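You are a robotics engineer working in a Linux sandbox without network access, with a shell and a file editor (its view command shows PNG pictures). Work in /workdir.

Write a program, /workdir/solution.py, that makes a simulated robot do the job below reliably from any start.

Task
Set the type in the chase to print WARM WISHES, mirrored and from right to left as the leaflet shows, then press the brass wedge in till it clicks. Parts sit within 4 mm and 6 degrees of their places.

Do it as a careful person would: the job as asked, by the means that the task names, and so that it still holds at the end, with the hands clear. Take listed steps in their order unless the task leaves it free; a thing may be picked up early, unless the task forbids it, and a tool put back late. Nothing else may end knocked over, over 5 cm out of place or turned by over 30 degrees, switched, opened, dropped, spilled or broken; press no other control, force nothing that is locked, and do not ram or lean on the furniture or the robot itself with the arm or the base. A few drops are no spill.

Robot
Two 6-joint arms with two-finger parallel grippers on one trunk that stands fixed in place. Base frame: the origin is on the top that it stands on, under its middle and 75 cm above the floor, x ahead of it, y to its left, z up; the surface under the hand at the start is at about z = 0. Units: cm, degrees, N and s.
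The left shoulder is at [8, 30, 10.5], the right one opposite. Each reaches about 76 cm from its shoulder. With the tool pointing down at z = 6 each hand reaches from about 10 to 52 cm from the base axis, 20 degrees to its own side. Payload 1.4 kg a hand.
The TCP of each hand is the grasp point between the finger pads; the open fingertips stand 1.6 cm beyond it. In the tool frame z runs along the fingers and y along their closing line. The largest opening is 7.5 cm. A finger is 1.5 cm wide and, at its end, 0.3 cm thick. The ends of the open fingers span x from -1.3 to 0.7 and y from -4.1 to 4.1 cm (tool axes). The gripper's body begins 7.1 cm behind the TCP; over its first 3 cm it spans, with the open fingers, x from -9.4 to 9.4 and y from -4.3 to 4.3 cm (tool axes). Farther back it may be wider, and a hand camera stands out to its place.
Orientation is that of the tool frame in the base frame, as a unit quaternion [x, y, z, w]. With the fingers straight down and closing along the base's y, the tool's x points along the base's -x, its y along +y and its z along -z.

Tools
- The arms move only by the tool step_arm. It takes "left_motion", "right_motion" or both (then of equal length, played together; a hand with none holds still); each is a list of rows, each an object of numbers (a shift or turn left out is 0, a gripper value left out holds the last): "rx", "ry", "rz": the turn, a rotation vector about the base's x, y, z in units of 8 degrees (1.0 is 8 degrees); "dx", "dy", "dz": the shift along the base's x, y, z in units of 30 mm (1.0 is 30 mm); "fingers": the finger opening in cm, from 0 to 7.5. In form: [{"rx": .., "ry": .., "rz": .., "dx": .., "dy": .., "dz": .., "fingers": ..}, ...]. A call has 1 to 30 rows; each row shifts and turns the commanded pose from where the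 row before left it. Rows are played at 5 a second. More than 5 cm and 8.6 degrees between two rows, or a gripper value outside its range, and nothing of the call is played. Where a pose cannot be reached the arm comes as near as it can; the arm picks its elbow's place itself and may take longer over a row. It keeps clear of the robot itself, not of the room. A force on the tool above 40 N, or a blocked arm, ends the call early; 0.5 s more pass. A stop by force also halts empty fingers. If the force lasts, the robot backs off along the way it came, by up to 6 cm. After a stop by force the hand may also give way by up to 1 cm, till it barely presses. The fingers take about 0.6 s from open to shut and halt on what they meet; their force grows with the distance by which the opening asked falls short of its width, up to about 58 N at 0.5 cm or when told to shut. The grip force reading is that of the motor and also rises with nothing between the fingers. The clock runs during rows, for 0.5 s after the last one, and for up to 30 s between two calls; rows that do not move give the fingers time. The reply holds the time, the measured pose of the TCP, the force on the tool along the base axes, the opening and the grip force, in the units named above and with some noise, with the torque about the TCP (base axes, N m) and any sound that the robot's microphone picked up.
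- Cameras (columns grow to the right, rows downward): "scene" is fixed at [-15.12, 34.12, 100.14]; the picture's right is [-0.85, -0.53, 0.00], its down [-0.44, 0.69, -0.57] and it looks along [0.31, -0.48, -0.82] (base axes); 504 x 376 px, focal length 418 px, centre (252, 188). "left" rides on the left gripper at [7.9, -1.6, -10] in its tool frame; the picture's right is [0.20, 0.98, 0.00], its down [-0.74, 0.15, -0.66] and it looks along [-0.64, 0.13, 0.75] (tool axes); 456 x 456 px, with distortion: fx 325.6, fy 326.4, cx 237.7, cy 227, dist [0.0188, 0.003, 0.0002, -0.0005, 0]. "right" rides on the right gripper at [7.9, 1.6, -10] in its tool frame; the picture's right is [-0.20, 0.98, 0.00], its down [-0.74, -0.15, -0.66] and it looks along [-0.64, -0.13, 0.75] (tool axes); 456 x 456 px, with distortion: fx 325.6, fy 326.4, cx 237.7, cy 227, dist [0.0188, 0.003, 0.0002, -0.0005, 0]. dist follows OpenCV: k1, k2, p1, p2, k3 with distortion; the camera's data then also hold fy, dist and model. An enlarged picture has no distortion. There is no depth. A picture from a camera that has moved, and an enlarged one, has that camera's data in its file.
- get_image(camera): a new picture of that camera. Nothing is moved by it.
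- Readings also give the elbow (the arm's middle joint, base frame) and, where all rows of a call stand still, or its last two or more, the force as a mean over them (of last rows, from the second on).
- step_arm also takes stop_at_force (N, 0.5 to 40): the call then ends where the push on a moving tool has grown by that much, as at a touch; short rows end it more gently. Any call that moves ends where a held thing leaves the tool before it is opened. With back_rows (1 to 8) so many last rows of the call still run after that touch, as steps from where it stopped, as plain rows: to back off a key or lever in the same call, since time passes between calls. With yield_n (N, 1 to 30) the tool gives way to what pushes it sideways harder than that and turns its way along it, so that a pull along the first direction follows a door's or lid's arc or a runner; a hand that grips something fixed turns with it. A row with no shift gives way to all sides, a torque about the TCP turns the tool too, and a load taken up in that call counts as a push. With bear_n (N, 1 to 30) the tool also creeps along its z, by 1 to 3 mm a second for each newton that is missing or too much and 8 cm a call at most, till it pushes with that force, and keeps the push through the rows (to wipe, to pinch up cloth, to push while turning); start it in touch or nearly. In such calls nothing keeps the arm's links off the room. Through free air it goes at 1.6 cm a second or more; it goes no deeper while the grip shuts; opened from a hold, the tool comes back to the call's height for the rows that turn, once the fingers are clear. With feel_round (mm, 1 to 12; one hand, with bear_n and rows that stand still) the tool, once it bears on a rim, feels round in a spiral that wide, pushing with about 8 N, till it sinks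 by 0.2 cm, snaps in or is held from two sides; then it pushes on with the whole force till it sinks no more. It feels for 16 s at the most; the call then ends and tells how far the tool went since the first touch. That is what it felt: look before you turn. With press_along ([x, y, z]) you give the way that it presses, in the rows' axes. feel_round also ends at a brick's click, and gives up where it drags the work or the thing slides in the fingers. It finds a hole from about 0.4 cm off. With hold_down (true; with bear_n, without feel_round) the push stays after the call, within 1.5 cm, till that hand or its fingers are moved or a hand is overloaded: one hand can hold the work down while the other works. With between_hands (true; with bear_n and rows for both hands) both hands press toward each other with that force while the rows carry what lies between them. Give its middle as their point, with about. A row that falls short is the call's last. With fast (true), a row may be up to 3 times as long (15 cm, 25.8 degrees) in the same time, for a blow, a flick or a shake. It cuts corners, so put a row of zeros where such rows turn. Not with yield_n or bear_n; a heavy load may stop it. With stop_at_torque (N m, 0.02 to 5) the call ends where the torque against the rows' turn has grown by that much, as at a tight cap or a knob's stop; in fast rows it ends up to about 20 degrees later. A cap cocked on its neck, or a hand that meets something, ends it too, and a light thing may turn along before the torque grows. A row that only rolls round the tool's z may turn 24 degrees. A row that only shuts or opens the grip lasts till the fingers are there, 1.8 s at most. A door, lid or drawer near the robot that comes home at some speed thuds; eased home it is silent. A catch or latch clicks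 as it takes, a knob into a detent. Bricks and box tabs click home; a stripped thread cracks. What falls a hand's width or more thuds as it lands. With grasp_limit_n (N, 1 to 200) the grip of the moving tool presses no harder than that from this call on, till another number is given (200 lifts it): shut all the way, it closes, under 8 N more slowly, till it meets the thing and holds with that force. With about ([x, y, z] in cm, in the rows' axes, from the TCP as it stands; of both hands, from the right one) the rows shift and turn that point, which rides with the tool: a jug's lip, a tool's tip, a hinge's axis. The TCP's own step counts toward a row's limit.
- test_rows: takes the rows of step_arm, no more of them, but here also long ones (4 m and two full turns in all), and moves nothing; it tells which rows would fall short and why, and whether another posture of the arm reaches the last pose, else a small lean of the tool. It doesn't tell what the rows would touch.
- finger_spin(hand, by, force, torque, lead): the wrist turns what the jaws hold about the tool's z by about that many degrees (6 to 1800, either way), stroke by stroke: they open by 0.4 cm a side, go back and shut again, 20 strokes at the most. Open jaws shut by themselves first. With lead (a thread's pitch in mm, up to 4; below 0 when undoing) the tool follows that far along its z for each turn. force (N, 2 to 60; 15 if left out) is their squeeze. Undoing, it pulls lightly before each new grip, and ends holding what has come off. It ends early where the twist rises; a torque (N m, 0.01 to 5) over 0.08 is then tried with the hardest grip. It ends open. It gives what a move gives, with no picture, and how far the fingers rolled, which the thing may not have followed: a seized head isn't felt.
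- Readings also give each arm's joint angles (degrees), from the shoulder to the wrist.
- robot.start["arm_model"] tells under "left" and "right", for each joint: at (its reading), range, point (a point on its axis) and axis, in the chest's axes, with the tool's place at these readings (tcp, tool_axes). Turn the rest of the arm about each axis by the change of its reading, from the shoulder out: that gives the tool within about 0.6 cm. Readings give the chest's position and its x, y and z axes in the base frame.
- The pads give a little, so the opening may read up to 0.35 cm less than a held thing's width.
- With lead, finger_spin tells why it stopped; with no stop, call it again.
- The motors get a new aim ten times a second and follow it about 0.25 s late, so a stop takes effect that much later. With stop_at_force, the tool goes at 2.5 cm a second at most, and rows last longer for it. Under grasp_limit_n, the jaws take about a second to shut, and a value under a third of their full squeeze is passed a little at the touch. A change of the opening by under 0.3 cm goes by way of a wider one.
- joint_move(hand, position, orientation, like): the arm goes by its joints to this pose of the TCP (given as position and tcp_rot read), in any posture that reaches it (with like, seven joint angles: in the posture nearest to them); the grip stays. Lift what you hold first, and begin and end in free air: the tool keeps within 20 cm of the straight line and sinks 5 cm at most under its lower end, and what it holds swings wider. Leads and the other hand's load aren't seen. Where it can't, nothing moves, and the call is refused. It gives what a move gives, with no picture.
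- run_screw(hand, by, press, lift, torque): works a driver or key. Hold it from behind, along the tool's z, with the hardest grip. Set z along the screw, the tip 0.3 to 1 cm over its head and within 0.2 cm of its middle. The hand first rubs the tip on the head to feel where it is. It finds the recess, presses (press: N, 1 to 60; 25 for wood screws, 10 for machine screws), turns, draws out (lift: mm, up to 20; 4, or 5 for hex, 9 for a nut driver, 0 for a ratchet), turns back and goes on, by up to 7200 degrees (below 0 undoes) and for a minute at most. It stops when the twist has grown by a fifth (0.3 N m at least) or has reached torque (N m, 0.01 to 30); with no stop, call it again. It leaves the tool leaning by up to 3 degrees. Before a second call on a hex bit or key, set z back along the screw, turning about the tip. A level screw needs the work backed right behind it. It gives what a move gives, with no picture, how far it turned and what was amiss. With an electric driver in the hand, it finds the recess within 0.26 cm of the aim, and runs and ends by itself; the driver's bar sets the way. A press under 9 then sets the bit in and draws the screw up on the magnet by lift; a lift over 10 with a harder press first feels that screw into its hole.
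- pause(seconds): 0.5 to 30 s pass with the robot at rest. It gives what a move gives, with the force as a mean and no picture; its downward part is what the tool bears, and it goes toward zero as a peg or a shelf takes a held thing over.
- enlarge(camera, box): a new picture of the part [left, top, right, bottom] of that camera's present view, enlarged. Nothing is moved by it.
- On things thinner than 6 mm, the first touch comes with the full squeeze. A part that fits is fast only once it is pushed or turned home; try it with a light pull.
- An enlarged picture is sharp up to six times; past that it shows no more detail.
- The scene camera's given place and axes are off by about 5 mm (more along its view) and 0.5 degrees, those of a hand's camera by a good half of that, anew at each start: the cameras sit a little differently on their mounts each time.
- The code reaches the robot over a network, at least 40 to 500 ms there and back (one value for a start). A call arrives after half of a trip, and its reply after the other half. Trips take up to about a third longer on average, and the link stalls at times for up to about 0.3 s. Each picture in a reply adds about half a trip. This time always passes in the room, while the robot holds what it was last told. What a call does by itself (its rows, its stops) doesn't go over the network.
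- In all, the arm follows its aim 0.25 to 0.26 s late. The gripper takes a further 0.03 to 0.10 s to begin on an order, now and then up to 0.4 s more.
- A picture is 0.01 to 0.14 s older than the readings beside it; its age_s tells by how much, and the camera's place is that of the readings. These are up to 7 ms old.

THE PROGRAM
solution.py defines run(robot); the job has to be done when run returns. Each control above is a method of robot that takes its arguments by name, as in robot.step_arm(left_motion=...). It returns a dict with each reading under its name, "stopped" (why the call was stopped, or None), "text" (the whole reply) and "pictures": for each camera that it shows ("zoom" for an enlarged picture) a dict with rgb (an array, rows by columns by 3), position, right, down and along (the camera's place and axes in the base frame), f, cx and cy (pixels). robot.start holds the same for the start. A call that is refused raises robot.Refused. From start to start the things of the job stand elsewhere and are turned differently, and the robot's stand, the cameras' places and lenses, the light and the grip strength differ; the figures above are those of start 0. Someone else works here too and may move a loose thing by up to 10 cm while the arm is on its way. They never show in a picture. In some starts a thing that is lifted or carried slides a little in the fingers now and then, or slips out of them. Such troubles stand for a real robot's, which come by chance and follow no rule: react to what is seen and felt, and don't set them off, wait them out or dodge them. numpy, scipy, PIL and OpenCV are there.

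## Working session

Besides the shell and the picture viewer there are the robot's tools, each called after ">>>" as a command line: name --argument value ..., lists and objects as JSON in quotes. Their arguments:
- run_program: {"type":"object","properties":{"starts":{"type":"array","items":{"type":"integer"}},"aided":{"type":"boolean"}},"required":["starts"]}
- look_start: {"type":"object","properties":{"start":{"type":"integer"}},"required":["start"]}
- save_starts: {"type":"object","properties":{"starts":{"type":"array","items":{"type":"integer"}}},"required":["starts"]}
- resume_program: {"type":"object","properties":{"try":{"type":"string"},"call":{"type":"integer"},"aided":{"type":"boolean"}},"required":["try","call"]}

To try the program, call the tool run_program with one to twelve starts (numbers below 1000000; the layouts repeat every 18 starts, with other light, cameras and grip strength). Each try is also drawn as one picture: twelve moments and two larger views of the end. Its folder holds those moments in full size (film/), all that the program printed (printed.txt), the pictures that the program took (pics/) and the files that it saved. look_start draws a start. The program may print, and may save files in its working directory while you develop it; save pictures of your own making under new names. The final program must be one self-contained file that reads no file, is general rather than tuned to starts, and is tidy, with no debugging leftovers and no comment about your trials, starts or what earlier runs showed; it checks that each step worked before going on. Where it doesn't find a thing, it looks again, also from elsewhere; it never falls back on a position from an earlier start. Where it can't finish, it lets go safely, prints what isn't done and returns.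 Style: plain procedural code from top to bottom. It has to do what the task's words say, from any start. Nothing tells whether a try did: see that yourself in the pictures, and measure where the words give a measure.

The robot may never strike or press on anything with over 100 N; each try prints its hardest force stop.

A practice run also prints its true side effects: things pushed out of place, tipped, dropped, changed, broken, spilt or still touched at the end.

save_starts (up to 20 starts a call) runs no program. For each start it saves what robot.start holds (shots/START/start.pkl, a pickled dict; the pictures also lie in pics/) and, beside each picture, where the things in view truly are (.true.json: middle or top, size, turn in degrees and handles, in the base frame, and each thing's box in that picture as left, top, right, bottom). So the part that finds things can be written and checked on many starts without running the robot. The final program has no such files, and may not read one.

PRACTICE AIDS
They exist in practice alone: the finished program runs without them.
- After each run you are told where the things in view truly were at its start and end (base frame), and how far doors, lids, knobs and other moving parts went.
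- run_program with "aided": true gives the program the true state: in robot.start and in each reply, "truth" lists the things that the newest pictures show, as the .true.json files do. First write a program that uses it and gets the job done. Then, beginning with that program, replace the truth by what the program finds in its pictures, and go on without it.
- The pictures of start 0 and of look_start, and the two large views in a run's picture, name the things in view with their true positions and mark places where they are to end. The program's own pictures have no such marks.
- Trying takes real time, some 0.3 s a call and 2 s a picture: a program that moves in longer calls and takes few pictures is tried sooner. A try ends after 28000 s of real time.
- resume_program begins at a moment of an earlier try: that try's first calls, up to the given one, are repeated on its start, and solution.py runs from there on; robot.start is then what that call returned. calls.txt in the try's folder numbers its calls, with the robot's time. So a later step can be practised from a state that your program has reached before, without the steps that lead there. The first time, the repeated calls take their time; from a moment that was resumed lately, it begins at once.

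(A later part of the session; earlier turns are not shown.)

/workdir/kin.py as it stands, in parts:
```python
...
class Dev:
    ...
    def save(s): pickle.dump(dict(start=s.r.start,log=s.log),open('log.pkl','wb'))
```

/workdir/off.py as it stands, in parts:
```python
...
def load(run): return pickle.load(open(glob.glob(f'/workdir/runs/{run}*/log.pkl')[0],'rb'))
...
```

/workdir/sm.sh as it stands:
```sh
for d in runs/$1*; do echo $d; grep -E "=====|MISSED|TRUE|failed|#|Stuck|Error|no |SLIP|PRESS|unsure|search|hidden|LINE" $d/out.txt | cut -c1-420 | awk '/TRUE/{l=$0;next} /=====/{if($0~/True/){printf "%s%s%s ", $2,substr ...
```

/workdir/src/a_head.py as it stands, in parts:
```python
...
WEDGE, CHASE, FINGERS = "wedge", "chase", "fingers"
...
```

>>> run_program --starts '[0,1,3,7]' --aided true

```text
start 0: the program ran to its end; ended at 733 s after 520 calls; force stops 1, the hardest at 40 N; side effects: none; picture: runs/016_start0/film.png
truly, at the start (base frame, cm): type chase middle [26.5, -24.7, 0.9], turned -90.0 degrees; letter w block middle [27.0, 6.3, 1.6], turned -135.0 degrees; letter a block middle [10.8, -54.7, 1.2], turned 125.0 degrees; letter r block middle [53.7, 7.8, 1.2], turned -31.0 degrees; letter m block middle [46.8, -57.0, 1.2], turned -127.0 degrees; snowflake block middle [11.0, -11.4, 1.2], turned -83.0 degrees; letter w block middle [5.4, -48.6, 1.2], turned -167.0 degrees; letter i block middle [33.7, -11.4, 1.2], turned -154.0 degrees; letter s block middle [36.1, -28.1, 1.4], turned 129.0 degrees; letter h block middle [14.7, -23.5, 1.2], turned -175.0 degrees; letter e block middle [11.4, 4.8, 1.2], turned 168.0 degrees; letter s block middle [42.0, -38.5, 1.2], turned -62.0 degrees; brass wedge middle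 [41.6, -10.9, 1.6], turned -18.0 degrees; round album tag middle [44.5, 24.0, 1.8], turned -86.0 degrees; snowflake stud middle [32.8, 29.5, 0.4], turned -90.0 degrees; printed proof card middle [38.4, -22.2, 0.1], turned -93.0 degrees
truly, at the end (base frame, cm): type chase middle [26.5, -24.7, 0.9], turned -90.0 degrees; letter w block middle [26.5, -34.5, 2.0], turned -90.0 degrees; letter a block middle [26.5, -32.3, 2.0], turned -90.0 degrees; letter r block middle [26.5, -30.4, 2.0], turned -90.0 degrees; letter m block middle [26.5, -28.4, 2.0], turned -90.0 degrees; snowflake block middle [26.5, -26.2, 2.0], turned 90.0 degrees; letter w block middle [26.5, -23.8, 2.0], turned -90.0 degrees; letter s block middle [26.6, -16.1, 2.0], turned -90.0 degrees; letter h block middle [26.5, -19.2, 2.0], turned -90.0 degrees; letter e block middle [26.6, -17.6, 2.0], turned -90.0 degrees; brass wedge middle [26.6, -14.3, 2.4], turned 90.0 degrees; paper leaf spray middle [31.0, 22.5, 1.1], turned -90.0 degrees; snowflake stud middle [32.8, 29.5, 0.4], turned -90.0 degrees; leaf rest middle [31.0, 22.5, 0.4], turned -90.0 degrees; snowflake stud middle [27.5, 29.5, 0.4], turned -90.0 degrees; printed proof card middle [38.4, -22.2, 0.1], turned -93.0 degrees
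899

start 1: the program ran to its end; ended at 600 s after 323 calls; force stops 0; side effects: none; picture: runs/016_start1/film.png
truly, at the start (base frame, cm): type chase middle [26.5, -13.5, 0.9], turned -90.0 degrees; letter w block middle [9.1, -10.5, 1.2], turned 61.0 degrees; letter a block middle [14.7, -16.5, 1.2], turned -130.0 degrees; letter r block middle [31.0, 5.8, 1.6], turned 34.0 degrees; letter m block middle [14.9, -36.9, 1.2], turned 106.0 degrees; snowflake block middle [44.6, 19.3, 1.2], turned 4.0 degrees; letter w block middle [40.9, -52.9, 1.2], turned 31.0 degrees; letter i block middle [9.7, 8.9, 1.2], turned -98.0 degrees; letter s block middle [38.0, -32.1, 1.6], turned 5.0 degrees; letter h block middle [37.8, -22.4, 1.4], turned -149.0 degrees; letter e block middle [35.1, -8.2, 1.2], turned 84.0 degrees; letter s block middle [16.4, -22.0, 1.2], turned -8.0 degrees; brass wedge middle [40.6, -5.9, 1.6], turned 109.0 degrees; round album tag middle [44.5, 34.0, 1.8], turned -86.0 degrees; paper leaf spray middle [31.0, 32.5, 1.1], turned -90.0 degrees; leaf rest middle [31.0, 32.5, 0.4], turned -90.0 degrees
truly, at the end (base frame, cm): type chase middle [26.5, -13.5, 0.9], turned -90.0 degrees; letter w block middle [26.5, -23.3, 2.0], turned -90.0 degrees; letter a block middle [26.5, -21.1, 2.0], turned -90.0 degrees; letter r block middle [26.5, -19.2, 2.0], turned -90.0 degrees; letter m block middle [26.5, -17.2, 2.0], turned -90.0 degrees; snowflake block middle [26.5, -14.8, 2.0], turned -90.0 degrees; letter w block middle [40.9, -52.9, 1.2], turned 31.0 degrees; letter s block middle [38.0, -32.1, 1.6], turned 5.0 degrees; letter h block middle [37.8, -22.4, 1.4], turned -149.0 degrees; letter e block middle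 [35.1, -8.2, 1.2], turned 84.0 degrees; letter s block middle [16.4, -22.0, 1.2], turned -8.0 degrees; brass wedge middle [40.6, -5.9, 1.6], turned 109.0 degrees; round album tag middle [44.5, 34.0, 1.8], turned -86.0 degrees; paper leaf spray middle [31.0, 32.5, 1.1], turned -90.0 degrees; leaf rest middle [31.0, 32.5, 0.4], turned -90.0 degrees; letter n block middle [23.5, 11.5, 1.6], turned -94.0 degrees
CRASH Stuck('part W would not go into the line')
645

start 3: the program ran to its end; ended at 641 s after 314 calls; force stops 0; side effects: none; picture: runs/016_start3/film.png
truly, at the start (base frame, cm): type chase middle [28.9, -13.4, 0.9], turned -95.0 degrees; letter w block middle [26.6, 7.5, 1.6], turned -96.0 degrees; letter a block middle [39.5, -8.3, 1.2], turned -13.0 degrees; letter r block middle [45.7, 19.5, 1.2], turned 89.0 degrees; letter m block middle [16.6, -33.7, 1.2], turned -96.0 degrees; snowflake block middle [44.6, -2.7, 1.2], turned -64.0 degrees; letter w block middle [17.4, -4.5, 1.2], turned -123.0 degrees; letter i block middle [9.0, 7.0, 1.2], turned 88.0 degrees; letter s block middle [38.6, -36.7, 1.6], turned -102.0 degrees; letter h block middle [37.9, -44.6, 1.6], turned 57.0 degrees; letter e block middle [35.0, 6.3, 1.6], turned 30.0 degrees; brass wedge middle [40.0, -1.5, 1.6], turned -80.0 degrees; round album tag middle [44.5, 34.0, 1.8], turned -86.0 degrees; paper leaf spray middle [31.0, 32.5, 1.1], turned -90.0 degrees; leaf rest middle [31.0, 32.5, 0.4], turned -90.0 degrees; snowflake stud middle [32.8, 39.5, 0.4], turned -90.0 degrees
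truly, at the end (base frame, cm): type chase middle [28.9, -13.4, 0.9], turned -95.0 degrees; letter a block middle [28.2, -20.9, 2.0], turned -95.0 degrees; letter r block middle [28.4, -19.0, 2.0], turned -95.0 degrees; letter m block middle [11.6, -42.4, 1.2], turned -96.0 degrees; snowflake block middle [44.6, -2.7, 1.2], turned -64.0 degrees; letter w block middle [17.4, -4.5, 1.2], turned -123.0 degrees; letter i block middle [9.0, 7.0, 1.2], turned 88.0 degrees; letter s block middle [38.6, -36.7, 1.6], turned -102.0 degrees; letter h block middle [37.9, -44.6, 1.6], turned 57.0 degrees; letter e block middle [35.0, 6.3, 1.6], turned 30.0 degrees; letter s block middle [23.8, -53.1, 1.2], turned -65.0 degrees; brass wedge middle [40.0, -1.5, 1.6], turned -80.0 degrees; letter t block middle [31.2, -40.5, 1.6], turned -87.0 degrees; red type tray middle [31.2, -40.5, 0.4], turned -89.0 degrees; letter n block middle [23.5, 11.5, 1.6], turned -94.0 degrees; green type tray middle [29.5, 11.5, 0.4], turned -90.0 degrees
CRASH Stuck('no part M is to be found')
644

start 7: the program ran to its end; ended at 1218 s after 660 calls; force stops 0; side effects: none; picture: runs/016_start7/film.png
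truly, at the start (base frame, cm): type chase middle [26.0, -12.2, 0.9], turned -89.0 degrees; letter w block middle [50.1, 11.2, 1.2], turned 7.0 degrees; letter a block middle [5.2, -44.9, 1.2], turned 79.0 degrees; letter r block middle [44.4, -2.1, 1.2], turned 8.0 degrees; letter w block middle [33.9, -23.8, 1.2], turned -13.0 degrees; letter i block middle [18.2, -1.3, 1.2], turned 21.0 degrees; letter s block middle [16.7, -21.0, 1.2], turned 47.0 degrees; letter h block middle [43.4, -38.0, 1.2], turned -91.0 degrees; letter e block middle [9.8, -0.3, 1.2], turned 9.0 degrees; letter s block middle [33.2, -16.3, 1.2], turned 135.0 degrees; brass wedge middle [33.5, -11.1, 1.6], turned -37.0 degrees; round album tag middle [44.5, 34.0, 1.8], turned -86.0 degrees; paper leaf spray middle [31.0, 32.5, 1.1], turned -90.0 degrees; leaf rest middle [31.0, 32.5, 0.4], turned -90.0 degrees; snowflake stud middle [32.8, 39.5, 0.4], turned -90.0 degrees; printed proof card middle [40.5, -18.0, 0.1], turned -93.0 degrees
truly, at the end (base frame, cm): type chase middle [26.0, -12.2, 0.9], turned -89.0 degrees; letter w block middle [26.0, -11.3, 2.0], turned 91.0 degrees; letter a block middle [26.1, -19.8, 2.0], turned -89.0 degrees; letter r block middle [26.1, -17.9, 2.0], turned -89.0 degrees; letter m block middle [26.1, -15.9, 2.0], turned -89.0 degrees; snowflake block middle [25.9, -8.9, 2.0], turned -89.0 degrees; letter w block middle [26.2, -22.0, 2.0], turned -89.0 degrees; letter i block middle [16.6, -0.6, 1.2], turned 1.0 degrees; letter s block middle [16.7, -21.0, 1.2], turned 47.0 degrees; letter h block middle [43.4, -38.0, 1.2], turned -91.0 degrees; letter e block middle [9.8, -0.3, 1.2], turned 9.0 degrees; letter s block middle [33.2, -16.3, 1.2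], turned 135.0 degrees; brass wedge middle [33.5, -11.1, 1.6], turned -37.0 degrees; letter n block middle [23.5, 11.5, 1.6], turned -94.0 degrees; green type tray middle [29.5, 11.5, 0.4], turned -90.0 degrees; printed proof card middle [40.5, -18.0, 0.1], turned -93.0 degrees
CRASH Stuck('the chase is not to be found')
1351
```

```bash
cd /workdir; sh sm.sh 016 | cut -c1-330
```

```text
runs/016_start0
Wr14 
===== A 48 right 43 cam 1.0 face 0 [ 10.71 -55.03   1.38] (array([ 35.5, -34.5]), 0) 65
Ar0 MISS MISS Rl43 MISS (u) (u) (u) (u) (s) (s) (s) (s) (u) 
   no plan M [ 47.1  -57.28   1.11]
(s) 
   no plan M [ 47.04 -57.32   1.15]
(s) 
===== M 199 right 26 cam 1.0 face 0 [ 47.03 -57.38   1.22] (array([ 36. , -36.5]), 0) 302
Mr0 *r0 Wr-31 Ir0 Sr0 
   no plan H [55.99 -4.46  1.97]
(s) Hr-12 Er0 Sr0 wedger14 MISS 
   PRESS 10 [-10.46   0.02   0.71] [-1.1, 0.5, 11.5] : [[1.0, 0.0, 0.0001], [0.0, 1.0, -0.0001], [-0.0001, 0.0001, 1.0]]
   PRESS 20 [-10.5    0.     0.62] [-2.5, -0.4, 21.5] : [[1.0, 0.0, 0.0002], [0.0, 1.0, -0.0001], [-0.0002, 0.0001, 1.0]]
   PRESS 30 [-10.56  -0.06   0.32] [-4.6, -3.8, 31.1] : [[1.0, 0.0, 0.0003], [0.0, 1.0, -0.0002], [-0.0003, 0.0002, 1.0]]
   # 517 step_arm stopped in row 1 (right hand): the force on the tool passed its limit at 40 N (the readings are from after the stop); the commanded 
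TRUE chase [26.5, -24.7, 0.9] -90.0:  W(9.8,0.0,2.0,y0,t0) A(7.6,0.0,2.0,y0,t0) R(5.7,0.0,2.0,y0,t0) M(3.7,0.0,2.0,y0,t0) *(1.5,0.0,2.0,y-180,t0) W(-0.9,0.0,2.0,y0,t0) I(-2.6,0.0,2.0,y0,t0) S(-8.6,0.1,2.0,y0,t0) H(-5.5,0.0,2.0,y0,t0) E(-7.1,0.1,2.0,y0,t0) S(-3.9,0.0,2.0,y0,t0) wedge(-10.4,0.1,2.4,y-180,t0)
runs/016_start1
Wr0 Ar0 MISS Rl26 Mr26 
   hover failed [ 0.02 -0.1  -0.06 -0.25  0.28 -0.32]
   pick failed
Mr14 MISS (u) (s) (s) (s) 
   no plan * [44.15 19.63  0.85]
(s) *l26 MISS (u) (s) (s) (s) (s) (u) 
   no plan W [ 41.41 -54.12   1.41]
(s) 
   no plan W [ 41.32 -54.18   1.37]
(s) 
   no plan W [ 41.32 -54.18   1.37]
(s) 
   no plan W [ 41.32 -54.18   1.37]
(s) 
   no plan W [ 41.32 -54.18   1.37]
(s) 
   no plan W [ 41.32 -54.18   1.37]
(s) 
   no plan W [ 41.28 -53.64   1.51]
(s) 
   no plan W [ 41.33 -53.68   1.24]
(s) 
   no plan W [ 41.33 -53.68   1.24]
(s) 
   no plan W [ 41.33 -53.68   1.24]
(s) 
   no plan W [ 41.33 -53.68   1.24]
(s) 
   no plan W [ 41.35 -53.66   1.23]
(s) 
   # 283 step_arm None ['left hand out of reach, approached as far as the arm can: row 1 (row 1: the arm would meet the other arm; short by 0.6 cm and
   # 284 step_arm None ['left hand out of reach, approached as far as the arm can: row 1 (row 1: the arm would meet the other arm; short by 0.7 cm and
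   # 285 step_arm None ['left hand out of reach, approached as far as the arm can: row 1 (row 1: the arm would meet the other arm; short by 0.7 cm and
   no plan W [ 41.35 -53.66   1.23]
(s) 
   no plan W [ 41.36 -53.64   1.23]
(s) 
   no plan W [ 41.36 -53.64   1.23]
(s) 
   # 294 step_arm None ['right hand out of reach, approached as far as the arm can: row 7 (row 7: the arm would meet the other arm; short by 1.1 cm an
   no plan W [ 41.36 -53.64   1.23]
(s) 
   no plan W [ 41.36 -53.64   1.23]
(s) 
   no plan W [ 41.36 -53.64   1.23]
(s) 
   no plan W [ 41.36 -53.64   1.23]
(s) 
   no plan W [ 41.36 -53.63   1.23]
(s) 
   no plan W [ 41.36 -53.63   1.23]
(s) 
   no plan W [ 41.36 -53.63   1.23]
(s) 
   no plan W [ 41.36 -53.63   1.23]
(s) 
   no plan W [ 41.36 -53.63   1.23]
(s) 
   no plan W [ 41.36 -53.63   1.23]
(s) 
    raise Stuck(f"part {kind} would not go into the line")
<run_path>.Stuck: part W would not go into the line
TRUE chase [26.5, -13.5, 0.9] -90.0:  W(9.8,-0.0,2.0,y0,t0) A(7.6,-0.0,2.0,y0,t0) R(5.7,-0.0,2.0,y0,t0) M(3.7,-0.0,2.0,y0,t0) *(1.3,0.0,2.0,y0,t0)
runs/016_start3
Wr14 Al36 
   pick failed
Ar0 (u) (u) (u) (u) (u) 
===== R 116 left 14 cam -1.0 face 0 [45.54 20.61  1.08] (array([17.5,  3. ]), 0) 204
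(u) Rr0 (s) (u) (u) (u) (u) (u) (s) (s) (s) (s) (u) (u) (u) (u) (u) (u) (u) (s) (s) (s) (s) (s) (s) (s) (s) 
   # 217 step_arm None ['left hand out of reach, approached as far as the arm can: row 4 (row 4: the arm would meet the other arm; short by 1.3 cm and
(s) (s) (s) (s) (s) (u) (s) (u) (u) (u) (s) 
   # 240 step_arm None ['left hand out of reach, approached as far as the arm can: row 11 (row 11: the arm would meet the other arm; short by 0.6 cm a
   # 241 step_arm None ['left hand out of reach, approached as far as the arm can: row 1 (row 1: the arm would meet the other arm; short by 1.2 cm and
   # 243 step_arm None ['left hand out of reach, approached as far as the arm can: row 3 (row 3: the arm would meet the other arm; short by 2.0 cm and
(s) (s) (s) (s) 
   # 252 step_arm None ['left hand out of reach, approached as far as the arm can: row 11 (row 11: the arm would meet the other arm; short by 3.1 cm a
   # 253 step_arm None ['left hand out of reach, approached as far as the arm can: row 1 (row 1: the arm would meet the other arm; short by 1.8 cm and
   # 254 step_arm None ['left hand out of reach, approached as far as the arm can: row 1 (row 1: the arm would meet the other arm; short by 1.6 cm and
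   # 255 step_arm None ['left hand out of reach, approached as far as the arm can: row 1 (row 1: the arm would meet the other arm; short by 1.6 cm and
   # 256 step_arm None ['left hand out of reach, approached as far as the arm can: row 1 (row 1: the arm would meet the other arm; short by 1.7 cm and
(s) 
   # 261 step_arm None ['left hand out of reach, approached as far as the arm can: row 19 (row 19: the arm would meet the other arm; short by 0.8 cm a
   # 262 step_arm None ['left hand out of reach, approached as far as the arm can: row 1 (row 1: the arm would meet the other arm; short by 1.3 cm and
(u) (s) 
   # 271 step_arm None ['left hand out of reach, approached as far as the arm can: row 1 (row 1: the arm would meet the other arm; short by 0.7 cm and
   # 272 step_arm None ['left hand out of reach, approached as far as the arm can: row 1 (row 1: the arm would meet the other arm; short by 0.7 cm and
   # 273 step_arm None ['left hand out of reach, approached as far as the arm can: row 1 (row 1: the arm would meet the other arm; short by 0.6 cm and
(u) (u) (u) (u) (s) (s) (u) (u) (u) (s) (s) (u) (u) (u) (s) (s) 
   # 295 step_arm None ['left hand out of reach, approached as far as the arm can: row 14 (row 14: the arm would meet the other arm; short by 1.2 cm a
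   # 296 step_arm None ['left hand out of reach, approached as far as the arm can: row 1 (row 1: the arm would meet the other arm; short by 1.2 cm and
(s) 
   # 300 step_arm None ['left hand out of reach, approached as far as the arm can: row 4 (row 4: the arm would meet the other arm; short by 0.7 cm and
   # 301 step_arm None ['left hand out of reach, approached as far as the arm can: row 1 (row 1: the arm would meet the other arm; short by 1.1 cm and
(u) (u) (u) (s) (s) (u) (u) (u) (s) (s) (u) 
    raise Stuck(f"no part {kind} is to be found")
<run_path>.Stuck: no part M is to be found
TRUE chase [28.9, -13.4, 0.9] -95.0:  W(9.8,0.1,2.0,y0,t0) A(7.5,-0.0,2.0,y0,t0) R(5.6,-0.0,2.0,y0,t0)
runs/016_start7
Wr0 (u) (u) (u) (u) (u) (s) (s) (s) (u) (s) (s) (s) 
   # 76 step_arm None ['right hand out of reach, approached as far as the arm can: row 22 (row 22: the arm would meet the other arm; short by 1.3 cm a
   # 77 step_arm None ['right hand out of reach, approached as far as the arm can: row 1 (row 1: the arm would meet the other arm; short by 1.0 cm and
(s) (s) (s) (s) (u) (u) (u) (u) (u) (u) 
   hidden sight 1.00 body 0.73 score 4.92 tan 0.81
   no plan A [ 14.67 -37.01   1.74]
(s) 
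   no plan A [ 14.67 -37.01   1.74]
(s) (s) (s) (s) (s) (s) (s) (s) (s) (s) (s) (s) (s) (u) (u) (s) (s) (u) (u) (u) (s) (s) (s) (s) (u) (u) (s) (s) (s) (s) (s) (s) (s) (s) (s) (s) (s) (s) (s) (s) (s) (u) (u) (s) (s) (s) (s) (s) (s) (s) 
   no plan A [  3.83 -45.37   1.37]
(s) 
   no plan A [  3.83 -45.37   1.37]
(s) 
===== A 223 right 14 cam 1.0 face 0 [  3.83 -45.37   1.37] (array([16.5, -8. ]), 0) 559
Ar0 Rl26 Mr0 
   pick failed
Mr14 *l14 MISS MISS MISS MISS 
   set failed
*r0 Wr43 Ir0 MISS MISS MISS MISS 
   set failed
(s) Ir0 MISS MISS MISS MISS 
   set failed
    raise Stuck("the chase is not to be found")
<run_path>.Stuck: the chase is not to be found
TRUE chase [26.0, -12.2, 0.9] -89.0:  W(-1.1,0.0,2.0,y-179,t0) A(7.6,-0.0,2.0,y0,t0) R(5.7,0.0,2.0,y0,t0) M(3.6,0.0,2.0,y0,t0) *(-3.5,-0.0,2.0,y1,t0) W(9.8,0.0,2.0,y0,t0)
```

```bash
cd /workdir
python - <<'E'
import pickle,numpy as np
d=pickle.load(open('runs/016_start0/log.pkl','rb'))
for l in d['log'][511:]:
    o=l['out']; t=o['text']
    print(l['n'],l['call'],{k:(v if 'motion' not in k else len(v)) for k,v in l['args'].items()},[x[:330] for x in t.split('\n') if not x.startswith(('left','right_tcp','right_tor','right_joint','right_elbow','chest'))], [k for k in o if not k.startswith(('left','right','chest'))] if l['n']==514 else '')
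E
tail -22 runs/016_start0/out.txt | cut -c1-130 | head -16
```

```text
512 enlarge {'camera': 'right', 'box': [0, 0, 456, 456]} ['1.01 times; it has an f, cx and cy of its own'] 
513 step_arm {'right_motion': 3} ['clock: 718.8', 'right_position: [26.79, -14.23, 4.47]', 'right_ft_force: [-0.1, 0.7, 0.3]', 'right_gripper_width: 2.53', 'right_grasp_force: 57.6', "right joints allow a turn about the tool's z of: [190.0, -60.0]"] 
514 step_arm {'right_motion': 12, 'bear_n': 10, 'press_along': [0, 0, -1]} ['clock: 721.9', 'right_position: [26.79, -14.19, 4.29]', 'right_ft_force: [-1.1, 0.5, 11.5]', 'right_mean force: [-0.14, 0.42, 10.25]', 'right_gripper_width: 2.53', 'right_grasp_force: 57.9', "right joints allow a turn about the tool's z of: [190.0, -60.0]"] ['stopped', 'text', 'clock', 'truth', 'pictures']
515 step_arm {'right_motion': 12, 'bear_n': 20, 'press_along': [0, 0, -1]} ['clock: 725.0', 'right_position: [26.76, -14.18, 4.19]', 'right_ft_force: [-2.5, -0.4, 21.5]', 'right_mean force: [-2.39, -1.14, 19.86]', 'right_gripper_width: 2.53', 'right_grasp_force: 57.6', "right joints allow a turn about the tool's z of: [190.0, -60.0]"] 
516 step_arm {'right_motion': 12, 'bear_n': 30, 'press_along': [0, 0, -1]} ['clock: 728.2', 'right_position: [26.69, -14.14, 3.89]', 'right_ft_force: [-4.6, -3.8, 31.1]', 'right_mean force: [-4.28, -3.57, 29.13]', 'right_gripper_width: 2.53', 'right_grasp_force: 58.0', "right joints allow a turn about the tool's z of: [190.0, -60.0]"] 
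517 step_arm {'right_motion': 3} ['clock: 729.3', 'right_position: [26.8, -13.96, 3.58]', 'right_ft_force: [-1.8, -0.9, 1.6]', 'right_mean force: [-3.51, -3.6, 27.98]', 'right_gripper_width: 3.59', 'right_grasp_force: 0.1', "right joints allow a turn about the tool's z of: [190.0, -60.0]", 'stops so far: 1, the hardest at 40 N', 'stopped in row 1 (right hand): the force on the tool passed its limit at 40 N (the readings are from after the stop); the commanded pose is now the measured one'] 
518 step_arm {'right_motion': 6} ['clock: 731.2', 'right_position: [27.06, -13.85, 9.02]', 'right_ft_force: [3.6, 0.4, 1.6]', 'right_gripper_width: 3.59', 'right_grasp_force: 0.0', "right joints allow a turn about the tool's z of: [190.0, -60.0]", 'stops so far: 1, the hardest at 40 N'] 
519 step_arm {'right_motion': 3} ['clock: 732.8', 'right_position: [27.07, -13.9, 9.17]', 'right_ft_force: [-0.3, -0.3, 0.2]', 'right_mean force: [0.18, -0.25, -0.66]', 'right_gripper_width: 7.51', 'right_grasp_force: 0.0', "right joints allow a turn about the tool's z of: [190.0, -60.0]", 'stops so far: 1, the hardest at 40 N'] 
520 enlarge {'camera': 'right', 'box': [20, 0, 447, 427]} ['1.08 times; it has an f, cx and cy of its own'] 
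   chase 0.25 sight 0.54 body 0.65 ink 0.81 score 17.04 [-0.32  0.08 -0.23  0.25  0.26 -0.01]
      steer [0.13 0.02 1.62 0.03 0.87 0.71] [3. 2. 1.]
      steer [-0.11  0.05  0.23  0.07 -0.11  0.07] [ 0. -1.  0.]
      steer [-0.01 -0.04 -0.09 -0.01 -0.22  0.15] [4. 1. 2.]
      steer [-0.01 -0.04  0.68 -0.01 -0.22  0.15] [4. 1. 2.]
      steer [ 0.05  0.07  0.06  0.1   0.01 -0.24] [-0.  2.  2.]
      swept [-0.09 -0.11  1.12 16.41  0.23 -0.16] [ 3.  1. -0.]
      led [ 0.07 -0.02  0.34  0.65 -0.01 -0.31] [-6. -2. -3.]
   load sight 0.74 body 0.80 ink 0.00 score 4.93 [ 0.4   0.07 -0.36  0.31  3.71  0.26] 2.53
   chase 0.25 sight 0.52 body 0.62 ink 0.71 score 11.88 [ 0.41 -0.1   0.34 -0.82 -0.35 -0.23]
      steer [ 0.18 -0.05  0.01  1.72 -3.35 -0.5 ] [-6. -2. -3.]
      steer [ 0.03 -0.02  0.09 -0.1  -0.3  -0.08] [ 1.  1. -1.]
   load sight 0.74 body 0.80 ink 0.00 score 4.92 [ 0.02  0.03 -0.11  0.12 -1.5  -0.17] 2.53
   chase 0.2 sight 0.51 body 0.64 ink 0.68 score 13.56 [ 0.01 -0.02  0.03  0.1   0.03  0.07]
      final [ 0.04 -0.01  0.45 -0.04  1.17 -0.02] [ 1.  1. -1.]
   PRESS 10 [-10.46   0.02   0.71] [-1.1, 0.5, 11.5] : [[1.0, 0.0, 0.0001], [0.0, 1.0, -0.0001], [-0.0001, 0.0001, 1.0]]
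```

```bash
cd /workdir && python - <<'E'
import pickle,numpy as np
d=pickle.load(open('runs/016_start0/log.pkl','rb'))
t=d['log'][-1]['out']['truth']; t=t['things'] if isinstance(t,dict) else t
for x in t:
    if 'wedge' in x['name'] or 'chase' in x['name']: print(x)
E
ls runs/016_start0/film; python -c "
from PIL import Image; im=Image.open('/workdir/runs/016_start0/film.png'); print(im.size); w,h=im.size; im.crop((0,int(h*.6),w,h)).save('/workdir/pics/a.png')"
```

```text
{'name': 'type chase', 'centre': [26.5, -24.7, 0.9], 'size': [25.7, 8.0, 1.8], 'yaw': -90.0, 'tilt': 0, 'foot_top_z': [0.0, 1.8]}
{'name': 'brass wedge', 'centre': [26.6, -14.3, 2.4], 'size': [1.4, 2.6, 3.2], 'yaw': 90.0, 'tilt': 0, 'foot_top_z': [0.8, 4.0]}
00_0s.png
01_29s.png
02_74s.png
03_104s.png
04_129s.png
05_179s.png
06_224s.png
07_316s.png
08_392s.png
09_485s.png
10_668s.png
11_733s.png
(1280, 1000)
```

View /workdir/pics/a.png

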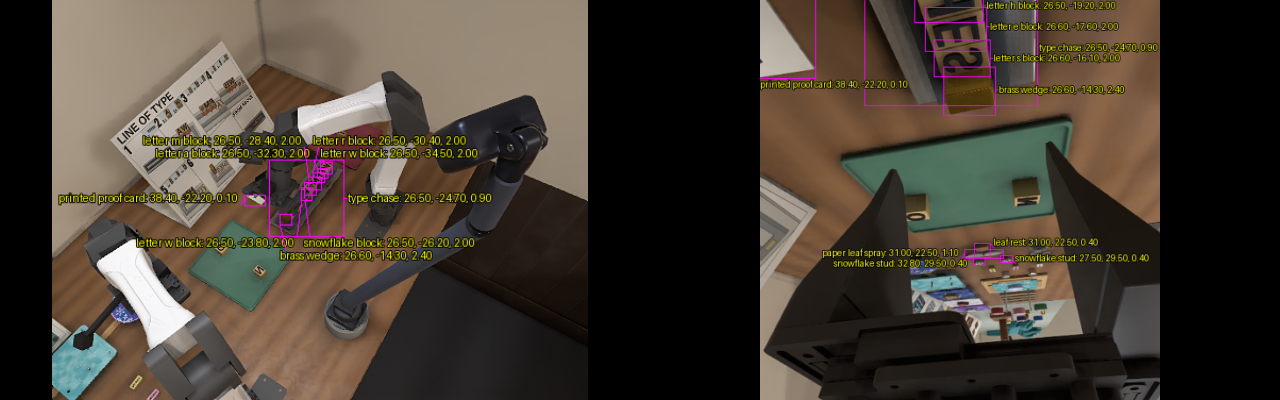

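```bash
cd /workdir && cp solution.py sol_016.py && cat > solution.py <<'E'
import numpy as np
def run(robot):
    def go(rows, tag, **k):
        o = robot.step_arm(right_motion=rows, **k)
        extra = [x[:200] for x in o['text'].split('\n') if not x.startswith(('left', 'right_', 'chest', 'clock', 'right j'))]
        print(tag, o['right_position'], o['right_ft_force'], o['right_gripper_width'], extra)
        return o
    def where():
        t = robot.get_image(camera='right')['truth']; t = t['things'] if isinstance(t, dict) else t
        print('   ', [(x['name'][:8], x['centre'], x['yaw'], x['tilt']) for x in t if any(w in x['name'] for w in ('wedge', 'chase', 'letter s'))])
    where()
    for k in range(2):
        go([{'dz': 0.1}] + [{'dy': -0.04}] * 3, 'shift')
        z = go([{'dz': -0.1}], 'down')['right_position'][2]
        go([{}] * 10, 'press', bear_n=30, press_along=[0, 0, -1]); where()
        go([{}] * 10, 'ease', bear_n=1, press_along=[0, 0, -1])
    go([{'fingers': 3.6}, {}, {}], 'open')
    go([{'dz': 0.35}] * 3 + [{'fingers': 0}, {}, {}, {}], 'up'); where()
    go([{'dz': -0.05}] * 20, 'touch', stop_at_force=6)
    go([{}] * 10, 'press', bear_n=15, press_along=[0, 0, -1]); where()
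    go([{}] * 10, 'press', bear_n=30, press_along=[0, 0, -1]); where()
    go([{'dz': -0.05}] * 20, 'hard'); where()
    go([{'dz': 0.3}] * 6, 'up'); where()
    robot.enlarge(camera='scene', box=[100, 0, 300, 150])
E
```

```text
(no output)
```

>>> resume_program --try "016_start0" --call 513 --aided true

```text
start 0: the program ran to its end; ended at 755 s after 24 calls; force stops 1, the hardest at 42 N; side effects: none; picture: runs/017_start0/film.png
truly, at the start (base frame, cm): type chase middle [26.5, -24.7, 0.9], turned -90.0 degrees; letter w block middle [27.0, 6.3, 1.6], turned -135.0 degrees; letter a block middle [10.8, -54.7, 1.2], turned 125.0 degrees; letter r block middle [53.7, 7.8, 1.2], turned -31.0 degrees; letter m block middle [46.8, -57.0, 1.2], turned -127.0 degrees; snowflake block middle [11.0, -11.4, 1.2], turned -83.0 degrees; letter w block middle [5.4, -48.6, 1.2], turned -167.0 degrees; letter i block middle [33.7, -11.4, 1.2], turned -154.0 degrees; letter s block middle [36.1, -28.1, 1.4], turned 129.0 degrees; letter h block middle [14.7, -23.5, 1.2], turned -175.0 degrees; letter e block middle [11.4, 4.8, 1.2], turned 168.0 degrees; letter s block middle [42.0, -38.5, 1.2], turned -62.0 degrees; brass wedge middle [41.6, -10.9, 1.6], turned -18.0 degrees; round album tag middle [44.5, 24.0, 1.8], turned -86.0 degrees; snowflake stud middle [32.8, 29.5, 0.4], turned -90.0 degrees; printed proof card middle [38.4, -22.2, 0.1], turned -93.0 degrees
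truly, at the end (base frame, cm): type chase middle [26.5, -24.7, 0.9], turned -90.0 degrees; letter w block middle [26.5, -34.5, 2.0], turned -90.0 degrees; letter a block middle [26.5, -32.3, 2.0], turned -90.0 degrees; letter r block middle [26.5, -30.4, 2.0], turned -90.0 degrees; letter m block middle [26.6, -28.4, 2.0], turned -90.0 degrees; snowflake block middle [26.5, -26.2, 2.0], turned 90.0 degrees; letter w block middle [26.5, -23.8, 2.0], turned -90.0 degrees; letter i block middle [26.6, -22.1, 2.0], turned -90.0 degrees; letter s block middle [26.6, -16.1, 2.0], turned -90.0 degrees; letter h block middle [26.6, -19.2, 2.0], turned -90.0 degrees; letter e block middle [26.6, -17.6, 2.0], turned -90.0 degrees; letter s block middle [26.6, -20.8, 2.0], turned -90.0 degrees; brass wedge middle [26.6, -14.3, 2.4], turned 91.0 degrees; snowflake stud middle [32.8, 29.5, 0.4], turned -90.0 degrees; printed proof card middle [38.4, -22.2, 0.1], turned -93.0 degrees; yellow word plate middle [31.0, 36.0, 0.4], turned -88.0 degrees
we', [26.6, -14.5, 2.6], 90.0, 5)]
shift [26.84, -14.33, 4.5] [0.4, 0.8, -1.0] 2.51 []
down [26.81, -14.33, 4.4] [0.6, 1.9, 0.2] 2.51 []
press [26.69, -14.32, 3.9] [-4.1, -3.3, 28.0] 2.51 []
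    [('type cha', [26.5, -24.7, 0.9], -90.0, 0), ('letter s', [26.6, -16.1, 2.0], -90.0, 0), ('letter s', [26.5, -20.8, 2.0], -90.0, 0), ('brass we', [26.6, -14.5, 2.4], 90.0, 6)]
ease [26.78, -14.26, 4.27] [-5.5, -1.4, 5.6] 2.51 []
shift [26.81, -14.38, 4.29] [-4.1, 1.1, 5.0] 2.51 []
down [26.81, -14.38, 4.28] [-4.6, 1.5, 6.8] 2.51 []
press [26.74, -14.37, 3.88] [-4.3, -2.9, 28.9] 2.51 []
    [('type cha', [26.5, -24.7, 0.9], -90.0, 0), ('letter s', [26.6, -16.1, 2.0], -90.0, 0), ('letter s', [26.5, -20.8, 2.0], -90.0, 0), ('brass we', [26.6, -14.5, 2.4], 90.0, 7)]
ease [26.82, -14.35, 4.29] [-5.4, -1.5, 4.9] 2.51 []
open [26.89, -14.71, 3.55] [0.3, 1.4, 1.8] 3.6 []
up [26.85, -15.01, 6.35] [0.3, -0.2, -0.7] 0.0 []
    [('type cha', [26.5, -24.7, 0.9], -90.0, 0), ('letter s', [26.6, -16.1, 2.0], -90.0, 0), ('letter s', [26.5, -20.8, 2.0], -90.0, 0), ('brass we', [26.5, -14.4, 2.5], 90.0, 0)]
touch [26.84, -14.94, 5.66] [-2.1, -0.3, -0.1] 0.0 ['heard: snap', "stopped in row 10 (right hand): the force on the tool changed by as much as was asked; the commanded pose now lies on the row's line, as far along as the tool got"]
press [26.93, -15.0, 5.55] [0.2, -1.1, 16.1] 0.0 []
    [('type cha', [26.5, -24.7, 0.9], -90.0, 0), ('letter s', [26.6, -16.1, 2.0], -90.0, 0), ('letter s', [26.5, -20.8, 2.0], -90.0, 0), ('brass we', [26.6, -14.4, 2.4], 91.0, 0)]
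press [26.74, -15.03, 5.14] [-4.0, -3.4, 30.5] 0.0 []
    [('type cha', [26.5, -24.7, 0.9], -90.0, 0), ('letter s', [26.6, -16.1, 2.0], -90.0, 0), ('letter s', [26.5, -20.8, 2.0], -90.0, 0), ('brass we', [26.6, -14.4, 2.4], 91.0, 0)]
hard [26.31, -15.23, 5.53] [-0.7, -0.8, 1.9] 1.4 ['stops so far: 1, the hardest at 42 N', 'stopped in row 8 (right hand): the force on the tool passed its limit at 42 N (the readings are from after the stop); the commanded pose is now the measured one']
    [('type cha', [26.5, -24.7, 0.9], -90.0, 0), ('letter s', [26.6, -16.1, 2.0], -90.0, 0), ('letter s', [26.6, -20.8, 2.0], -90.0, 0), ('brass we', [26.6, -14.3, 2.4], 91.0, 0)]
up [26.59, -15.05, 10.21] [-1.3, -0.8, -3.1] 0.0 ['stops so far: 1, the hardest at 42 N']
    [('type cha', [26.5, -24.7, 0.9], -90.0, 0), ('letter s', [26.6, -16.1, 2.0], -90.0, 0), ('letter s', [26.6, -20.8, 2.0], -90.0, 0), ('brass we', [26.6, -14.3, 2.4], 91.0, 0)]
```

```bash
cd /workdir && head -3 runs/017_start0/printed.txt | cut -c1-300; python - <<'E'
import pickle,glob
for f in sorted(glob.glob('runs/01[56]*/log.pkl')):
    d=pickle.load(open(f,'rb'))
    print(f,[(l['n'],x) for l in d['log'] for x in l['out']['text'].split('\n') if 'heard' in x])
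d=pickle.load(open('runs/016_start0/log.pkl','rb'))
for l in d['log'][485:]:
    if l['out'].get('pictures'):
        t=l['out']['truth']; t=t['things'] if isinstance(t,dict) else t
        print(l['n'],[(x['centre'],x['yaw'],x['tilt'],x['foot_top_z']) for x in t if 'wedge' in x['name']])
E
ls runs/017_start0/pics | tail -2
```

```text
    [('type cha', [26.5, -24.7, 0.9], -90.0, 0), ('letter s', [26.6, -16.1, 2.0], -90.0, 0), ('letter s', [26.5, -20.8, 2.0], -90.0, 0), ('brass we', [26.6, -14.5, 2.6], 90.0, 5)]
shift [26.84, -14.33, 4.5] [0.4, 0.8, -1.0] 2.51 []
down [26.81, -14.33, 4.4] [0.6, 1.9, 0.2] 2.51 []
runs/015_start11/log.pkl []
runs/015_start15/log.pkl []
runs/015_start17/log.pkl []
runs/016_start0/log.pkl []
runs/016_start1/log.pkl []
runs/016_start3/log.pkl []
runs/016_start7/log.pkl []
486 [([41.6, -10.9, 1.6], -18.0, 0, [0.0, 3.2])]
492 [([26.7, -12.7, 9.1], 89.0, 2, [7.4, 10.7])]
496 [([26.4, -14.8, 5.5], 92.0, 15, [3.5, 7.4])]
501 [([26.3, -14.6, 3.4], 90.0, 2, [1.8, 5.0])]
504 [([26.5, -14.9, 5.7], 91.0, 16, [3.8, 7.6])]
510 [([26.5, -14.7, 2.9], 90.0, 2, [1.2, 4.5])]
512 [([26.6, -14.6, 2.9], 90.0, 5, [1.2, 4.6])]
520 [([26.6, -14.3, 2.4], 90.0, 0, [0.8, 4.0])]
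588_zoom.json
588_zoom.png
```

```bash
cd /workdir && python - <<'E'
s=open('solution.py').read()
i=s.index('    where()\n    for k')
s=s[:i].replace("for w in ('wedge', 'chase', 'letter s')","for w in ('wedge',)")+'''    def pull(dy):
        go([{'fingers': 3.8}, {}, {}], 'open'); p = go([{}], '')['right_position']
        go([{'dx': (26.75 - p[0]) / 3, 'dy': (-14.3 - p[1]) / 3}] + [{'dz': (4.3 - p[2]) / 9}] * 3 + [{'fingers': 0}, {}, {}], 'grip'); where()
        go([{'dz': 0.04}] * 8, 'pull'); where()
        go([{'dz': -0.04}] * 8 + [{'fingers': 3.8}, {}, {}] + [{'dz': 0.3}] * 3, 'back'); where()
    go([{'fingers': 3.6}, {}, {}], 'open'); where()
    p = go([{'dz': 0.35}] * 3 + [{'fingers': 0}, {}, {}, {}], 'up')['right_position']; where()
    go([{'dy': (-14.8 - p[1]) / 3}], 'over')
    for k in range(8):
        o = go([{'dz': -0.05}] * 2, 'step')
        if 'heard' in o['text']: break
    where()
    go([{}] * 10, 'press', bear_n=12, press_along=[0, 0, -1]); where()
    go([{'dz': 0.3}] * 2, 'up'); where()
    pull(0)
'''
open('solution.py','w').write(s)
E
```

```text
(no output)
```

>>> resume_program --try "016_start0" --call 513 --aided true

```text
start 0: the program ran to its end; ended at 751 s after 26 calls; force stops 0; side effects: none; picture: runs/018_start0/film.png
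truly, at the start (base frame, cm): type chase middle [26.5, -24.7, 0.9], turned -90.0 degrees; letter w block middle [27.0, 6.3, 1.6], turned -135.0 degrees; letter a block middle [10.8, -54.7, 1.2], turned 125.0 degrees; letter r block middle [53.7, 7.8, 1.2], turned -31.0 degrees; letter m block middle [46.8, -57.0, 1.2], turned -127.0 degrees; snowflake block middle [11.0, -11.4, 1.2], turned -83.0 degrees; letter w block middle [5.4, -48.6, 1.2], turned -167.0 degrees; letter i block middle [33.7, -11.4, 1.2], turned -154.0 degrees; letter s block middle [36.1, -28.1, 1.4], turned 129.0 degrees; letter h block middle [14.7, -23.5, 1.2], turned -175.0 degrees; letter e block middle [11.4, 4.8, 1.2], turned 168.0 degrees; letter s block middle [42.0, -38.5, 1.2], turned -62.0 degrees; brass wedge middle [41.6, -10.9, 1.6], turned -18.0 degrees; round album tag middle [44.5, 24.0, 1.8], turned -86.0 degrees; snowflake stud middle [32.8, 29.5, 0.4], turned -90.0 degrees; printed proof card middle [38.4, -22.2, 0.1], turned -93.0 degrees
truly, at the end (base frame, cm): type chase middle [26.5, -24.7, 0.9], turned -90.0 degrees; letter w block middle [26.5, -34.5, 2.0], turned -90.0 degrees; letter a block middle [26.5, -32.3, 2.0], turned -90.0 degrees; letter r block middle [26.5, -30.4, 2.0], turned -90.0 degrees; letter m block middle [26.6, -28.4, 2.0], turned -90.0 degrees; snowflake block middle [26.5, -26.2, 2.0], turned 90.0 degrees; letter w block middle [26.5, -23.8, 2.0], turned -90.0 degrees; letter i block middle [26.5, -22.1, 2.0], turned -90.0 degrees; letter s block middle [26.6, -16.1, 2.0], turned -90.0 degrees; letter h block middle [26.5, -19.2, 2.0], turned -90.0 degrees; letter e block middle [26.6, -17.6, 2.0], turned -90.0 degrees; letter s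 block middle [26.5, -20.8, 2.0], turned -90.0 degrees; brass wedge middle [26.6, -14.4, 2.4], turned 90.0 degrees; paper leaf spray middle [31.0, 22.5, 1.1], turned -90.0 degrees; snowflake stud middle [32.8, 29.5, 0.4], turned -90.0 degrees; printed proof card middle [38.4, -22.2, 0.1], turned -93.0 degrees
open [26.79, -14.26, 4.38] [-0.9, 0.3, -0.9] 3.6 []
    [('brass we', [26.5, -14.4, 2.5], 90.0, 0)]
up [26.95, -14.32, 7.42] [0.2, 0.8, -0.1] 0.0 []
    [('brass we', [26.5, -14.4, 2.5], 90.0, 0)]
over [27.15, -14.73, 7.58] [2.1, 1.6, 1.0] 0.0 []
step [27.02, -14.84, 7.31] [1.0, 2.9, 2.3] 0.0 []
step [27.03, -14.78, 7.08] [0.4, 0.1, 1.3] 0.0 []
step [27.0, -14.82, 6.82] [0.2, -0.8, 0.7] 0.0 []
step [26.96, -14.84, 6.53] [-0.5, 1.0, 1.1] 0.0 []
step [27.02, -14.81, 6.34] [-0.3, 0.9, 0.7] 0.0 []
step [27.05, -14.76, 5.94] [0.0, 0.3, 1.4] 0.0 []
step [27.18, -14.67, 5.82] [-0.3, 0.4, 2.7] 0.0 []
step [27.11, -14.72, 5.7] [0.1, 1.2, 4.8] 0.0 ['heard: snap']
    [('brass we', [26.5, -14.4, 2.4], 90.0, 0)]
press [27.1, -14.7, 5.66] [0.0, 0.4, 12.3] 0.0 []
    [('brass we', [26.5, -14.4, 2.4], 90.0, 0)]
up [26.78, -14.9, 5.86] [-2.1, -0.7, -1.6] 0.0 []
    [('brass we', [26.5, -14.4, 2.4], 90.0, 0)]
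open [26.83, -14.81, 5.97] [-2.0, -1.4, -1.0] 3.79 []
 [26.84, -14.81, 5.97] [-1.3, -1.9, -0.8] 3.79 []
grip [26.69, -14.26, 4.32] [-0.2, -0.8, 1.1] 2.52 []
    [('brass we', [26.6, -14.4, 2.4], 90.0, 0)]
pull [26.7, -14.28, 4.35] [-1.7, -0.7, -7.7] 2.52 []
    [('brass we', [26.6, -14.4, 2.4], 90.0, 0)]
back [26.76, -14.2, 6.78] [-1.0, -1.1, -2.2] 3.82 []
    [('brass we', [26.6, -14.4, 2.4], 90.0, 0)]
```

```bash
cd /workdir
awk '/===== \* /{p=1} p' runs/016_start7/out.txt | grep -vE "steer|swept" | cut -c1-150 | awk 'NR<=14 || /=====|TRUE|final|seat|fail|Stuck/' | head -40
```

```text
===== * 372 left 14 cam 1.0 face 0 [24.85 27.03  1.21] True 785
   sight * sight 1.00 body 0.90 ink 0.37 like 0.87 score 7.10 tan 0.67 brass 0.00 [ 0.   -0.06  0.11  0.13 -0.53 -0.07]
   sight * sight 1.00 body 0.79 ink 0.36 like 0.79 score 4.69 tan 0.70 brass 0.00 [-0.05 -0.07  0.04  1.8   2.39  0.05]
   at [ 0.05 -0.05  0.05 -0.1  -0.11 -0.36]
   closed 2.51 57.4
   load sight 0.82 body 0.81 ink 0.44 score 4.02 [-0.09 -0.01  0.06  0.56  2.16 -0.13] 2.51
   chase 2 sight 0.39 body 0.72 ink 0.57 score 24.76 [-0.19 -0.2   0.15  0.54 -1.1  -0.53]
   side 1 [19.2  44.12]
   load sight 0.82 body 0.76 ink 0.44 score 3.34 [-0.07  0.02  0.07  0.28 -1.17  0.19] 2.48
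   chase 0.25 sight 0.24 body 0.61 ink 0.00 score 8.81 [-0.1   0.09 -0.09  0.46  0.35  0.18]
   MISSED [ 0.01 -0.46  1.44]
   load sight 0.82 body 0.78 ink 0.48 score 4.24 [-0.02 -0.02  0.02  0.49 -0.11  0.26] 2.48
   chase 0.25 sight 0.26 body 0.61 ink 0.77 score 10.10 [ 0.05 -0.18  0.11 -0.15  0.2   0.01]
      led [ 0.32  0.6   1.03  1.32 -1.34 -0.46] [  5. -10.   3.]
   set failed
===== * 436 right 0 cam 1.0 face 0 [15.99 -8.01  1.52] True 879
      final [-0.11  0.06  0.34  0.17 -0.04 -0.12] [1. 2. 0.]
   seat sight 1.00 body 0.63 ink 0.33 score 0.94 [-0.18  0.    0.22 -0.29  2.66 -0.09]
TRUE chase [26.0, -12.2, 0.9] -89.0:  A(7.6,-0.0,2.0,y0,t0) R(5.7,0.0,2.0,y0,t0) M(3.6,0.0,2.0,y0,t0) *(-3.5,-0.0,2.0,y1,t0) W(9.8,0.0,2.0,y0,t0)
===== W 475 right 43 cam -1.0 face 0 [49.5  10.99  0.78] True 941
      final [ 0.02 -0.04  0.25  1.05 -0.16 -0.  ] [ 1. -2.  1.]
   seat sight 0.86 body 0.84 ink 0.40 score 4.34 [-0.02 -0.01  0.12 -1.48  0.45 -0.17]
TRUE chase [26.0, -12.2, 0.9] -89.0:  W(-1.1,0.0,2.0,y-179,t0) A(7.6,-0.0,2.0,y0,t0) R(5.7,0.0,2.0,y0,t0) M(3.6,0.0,2.0,y0,t0) *(-3.5,-0.0,2.0,y1,t0) 
===== I 508 right 0 cam -1.0 face 0 [17.29 -1.25  1.34] True 990
   set failed
===== I 585 right 0 cam -1.0 face 0 [15.31  1.06  1.62] True 1104
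   set failed
    raise Stuck("the chase is not to be found")
<run_path>.Stuck: the chase is not to be found
```

```bash
cd /workdir && awk '/===== \* 372/{p=1} p' runs/016_start7/out.txt | sed -n 8,62p | cut -c1-100 | sed 's/sight .* score//; s/  */ /g'
```

```text
 side 1 [19.2 44.12]
 steer [ 0.02 0.51 0.53 14.63 0.66 0.14] [ 2. -7. 2.]
 steer [-0.04 -0.18 0.36 0.24 -0.37 -0.14] [-6. 8. -3.]
 load 3.34 [-0.07 0.02 0.07 0.28 -1.17 0.19] 2.48
 chase 0.25 8.81 [-0.1 0.09 -0.09 0.46 0.35 0.18]
 steer [ 0.11 -0.23 1.75 -0.43 -1.92 -0.28] [-6. 8. -3.]
 steer [ 0.15 -0.08 0.27 -0.11 -0.75 -0.34] [ 5. -7. 3.]
 steer [-0.18 0.05 -0.25 -0.19 0.44 0.04] [-3. 6. -3.]
 steer [ 0.01 -0.01 -0.25 -0.08 0.18 -0.07] [ 2. -2. -0.]
 MISSED [ 0.01 -0.46 1.44]
 steer [ 0.1 0.08 0.76 0.16 -0.23 -0.06] [ 3. -4. 1.]
 steer [-0.22 0.05 -0.54 -0.39 0.64 0.32] [-7. 10. -4.]
 steer [ 0.16 -0.03 0.12 0.17 -0.21 0.02] [ 7. -11. 3.]
 load 4.24 [-0.02 -0.02 0.02 0.49 -0.11 0.26] 2.48
 chase 0.25 10.10 [ 0.05 -0.18 0.11 -0.15 0.2 0.01]
 steer [ 0.12 0.12 1.36 -0.09 -0.62 -0.33] [ 7. -11. 3.]
 steer [-0. -0.06 -0.03 -0.09 -0.12 -0.33] [ 4. -5. 1.]
 steer [-0. -0.06 0.5 -0.09 -0.12 -0.33] [ 4. -5. 1.]
 steer [-0.04 -0.03 0.11 -0.23 0.15 0.04] [-1. 1. 1.]
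 steer [-0.03 0.02 0.11 0.19 0.24 -0.01] [ 4. -5. 1.]
 swept [ 0.22 0.47 1.42 -14.43 -0.31 0.07] [-3. 4. -2.]
 led [ 0.32 0.6 1.03 1.32 -1.34 -0.46] [ 5. -10. 3.]
 load 3.92 [ 0.01 -0. -0.05 -0.01 0.29 -0.19] 2.48
 chase 0.25 11.54 [ 0.22 -0.01 0.01 -0.69 -0.11 -0.09]
 MISSED [0.07 0.59 1.07]
 steer [-0.42 0.63 -0.42 16.39 0.26 -0.15] [ 1. 0. -1.]
 steer [ 0.34 -0.07 0.63 0.36 -0.31 0.28] [-3. 2. 0.]
 steer [-0.14 -0.03 -0.56 -0.37 0.72 -0.04] [ 3. -6. 1.]
 load 4.72 [-0.02 0.01 0.08 0.23 -0.1 0.36] 2.48
 chase 0.25 8.57 [-0.21 0.22 -0.04 0.42 0.26 0.24]
 steer [ 0.09 -0.25 0.77 -0.92 0.27 -0.66] [ 3. -6. 1.]
 steer [ 0.03 -0.16 0.12 -0.35 -0.28 -0.51] [ 3. -5. 1.]
 steer [ 0.03 -0.16 0.77 -0.35 -0.28 -0.51] [ 3. -5. 1.]
 steer [ 0.04 -0.02 0.04 -0.14 -0.33 -0.31] [-2. 0. -0.]
 swept [ 0.11 0.66 1.56 -14.68 -0.52 0.36] [-4. 5. -4.]
 led [ 0.19 0.72 0.99 1. -0.97 -0.23] [ 2. -4. 1.]
 load 4.29 [-0.1 0.02 0.06 -0.43 -3.83 -0.14] 2.48
 chase 0.25 10.95 [ 0.22 -0.21 0.05 -0.52 -0.27 -0.23]
 MISSED [0.09 0.93 0.92]
 steer [-0.14 1.13 0.06 16.54 -3.93 0.66] [-1. 4. -3.]
 steer [ 0.08 -0.3 0.1 0.04 -0.22 0.22] [ 4. -8. 1.]
 load 4.49 [ 0.12 -0.02 -0.11 0.06 3.47 0.02] 2.48
 chase 0.25 8.32 [-0.27 0.18 -0.09 0.37 0.22 0.11]
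 steer [ 0.19 -0.45 1.64 -0.42 2.92 -0.77] [ 4. -8. 1.]
 steer [-0.02 0.02 -0.29 -0.29 0.52 -0.23] [ 6. -9. 2.]
 steer [ 0.02 -0.01 -0.06 0.02 0.06 0.04] [ 3. -3. 0.]
 steer [ 0.02 -0.01 0.71 0.02 0.06 0.04] [ 3. -3. 0.]
 steer [ 0.04 -0.04 0. -0.06 -0.04 -0.03] [-2. 2. -1.]
 swept [ 0.02 0.71 1.4 -14.71 -0.57 0.17] [-4. 6. -2.]
 led [ 0.26 0.62 1.14 0.75 -1.44 -0.65] [ 6. -9. 2.]
 load 3.76 [-0.02 0. 0.02 0.15 0.69 -0.19] 2.48
 chase 0.25 10.54 [ 0.21 -0.16 0.08 -0.4 -0.28 -0.15]
 MISSED [0.09 0.77 1.04]
 set failed
 load 2.62 [ 0.02 -0.01 -0.03 0.13 -0.55 0.38] 2.48
```

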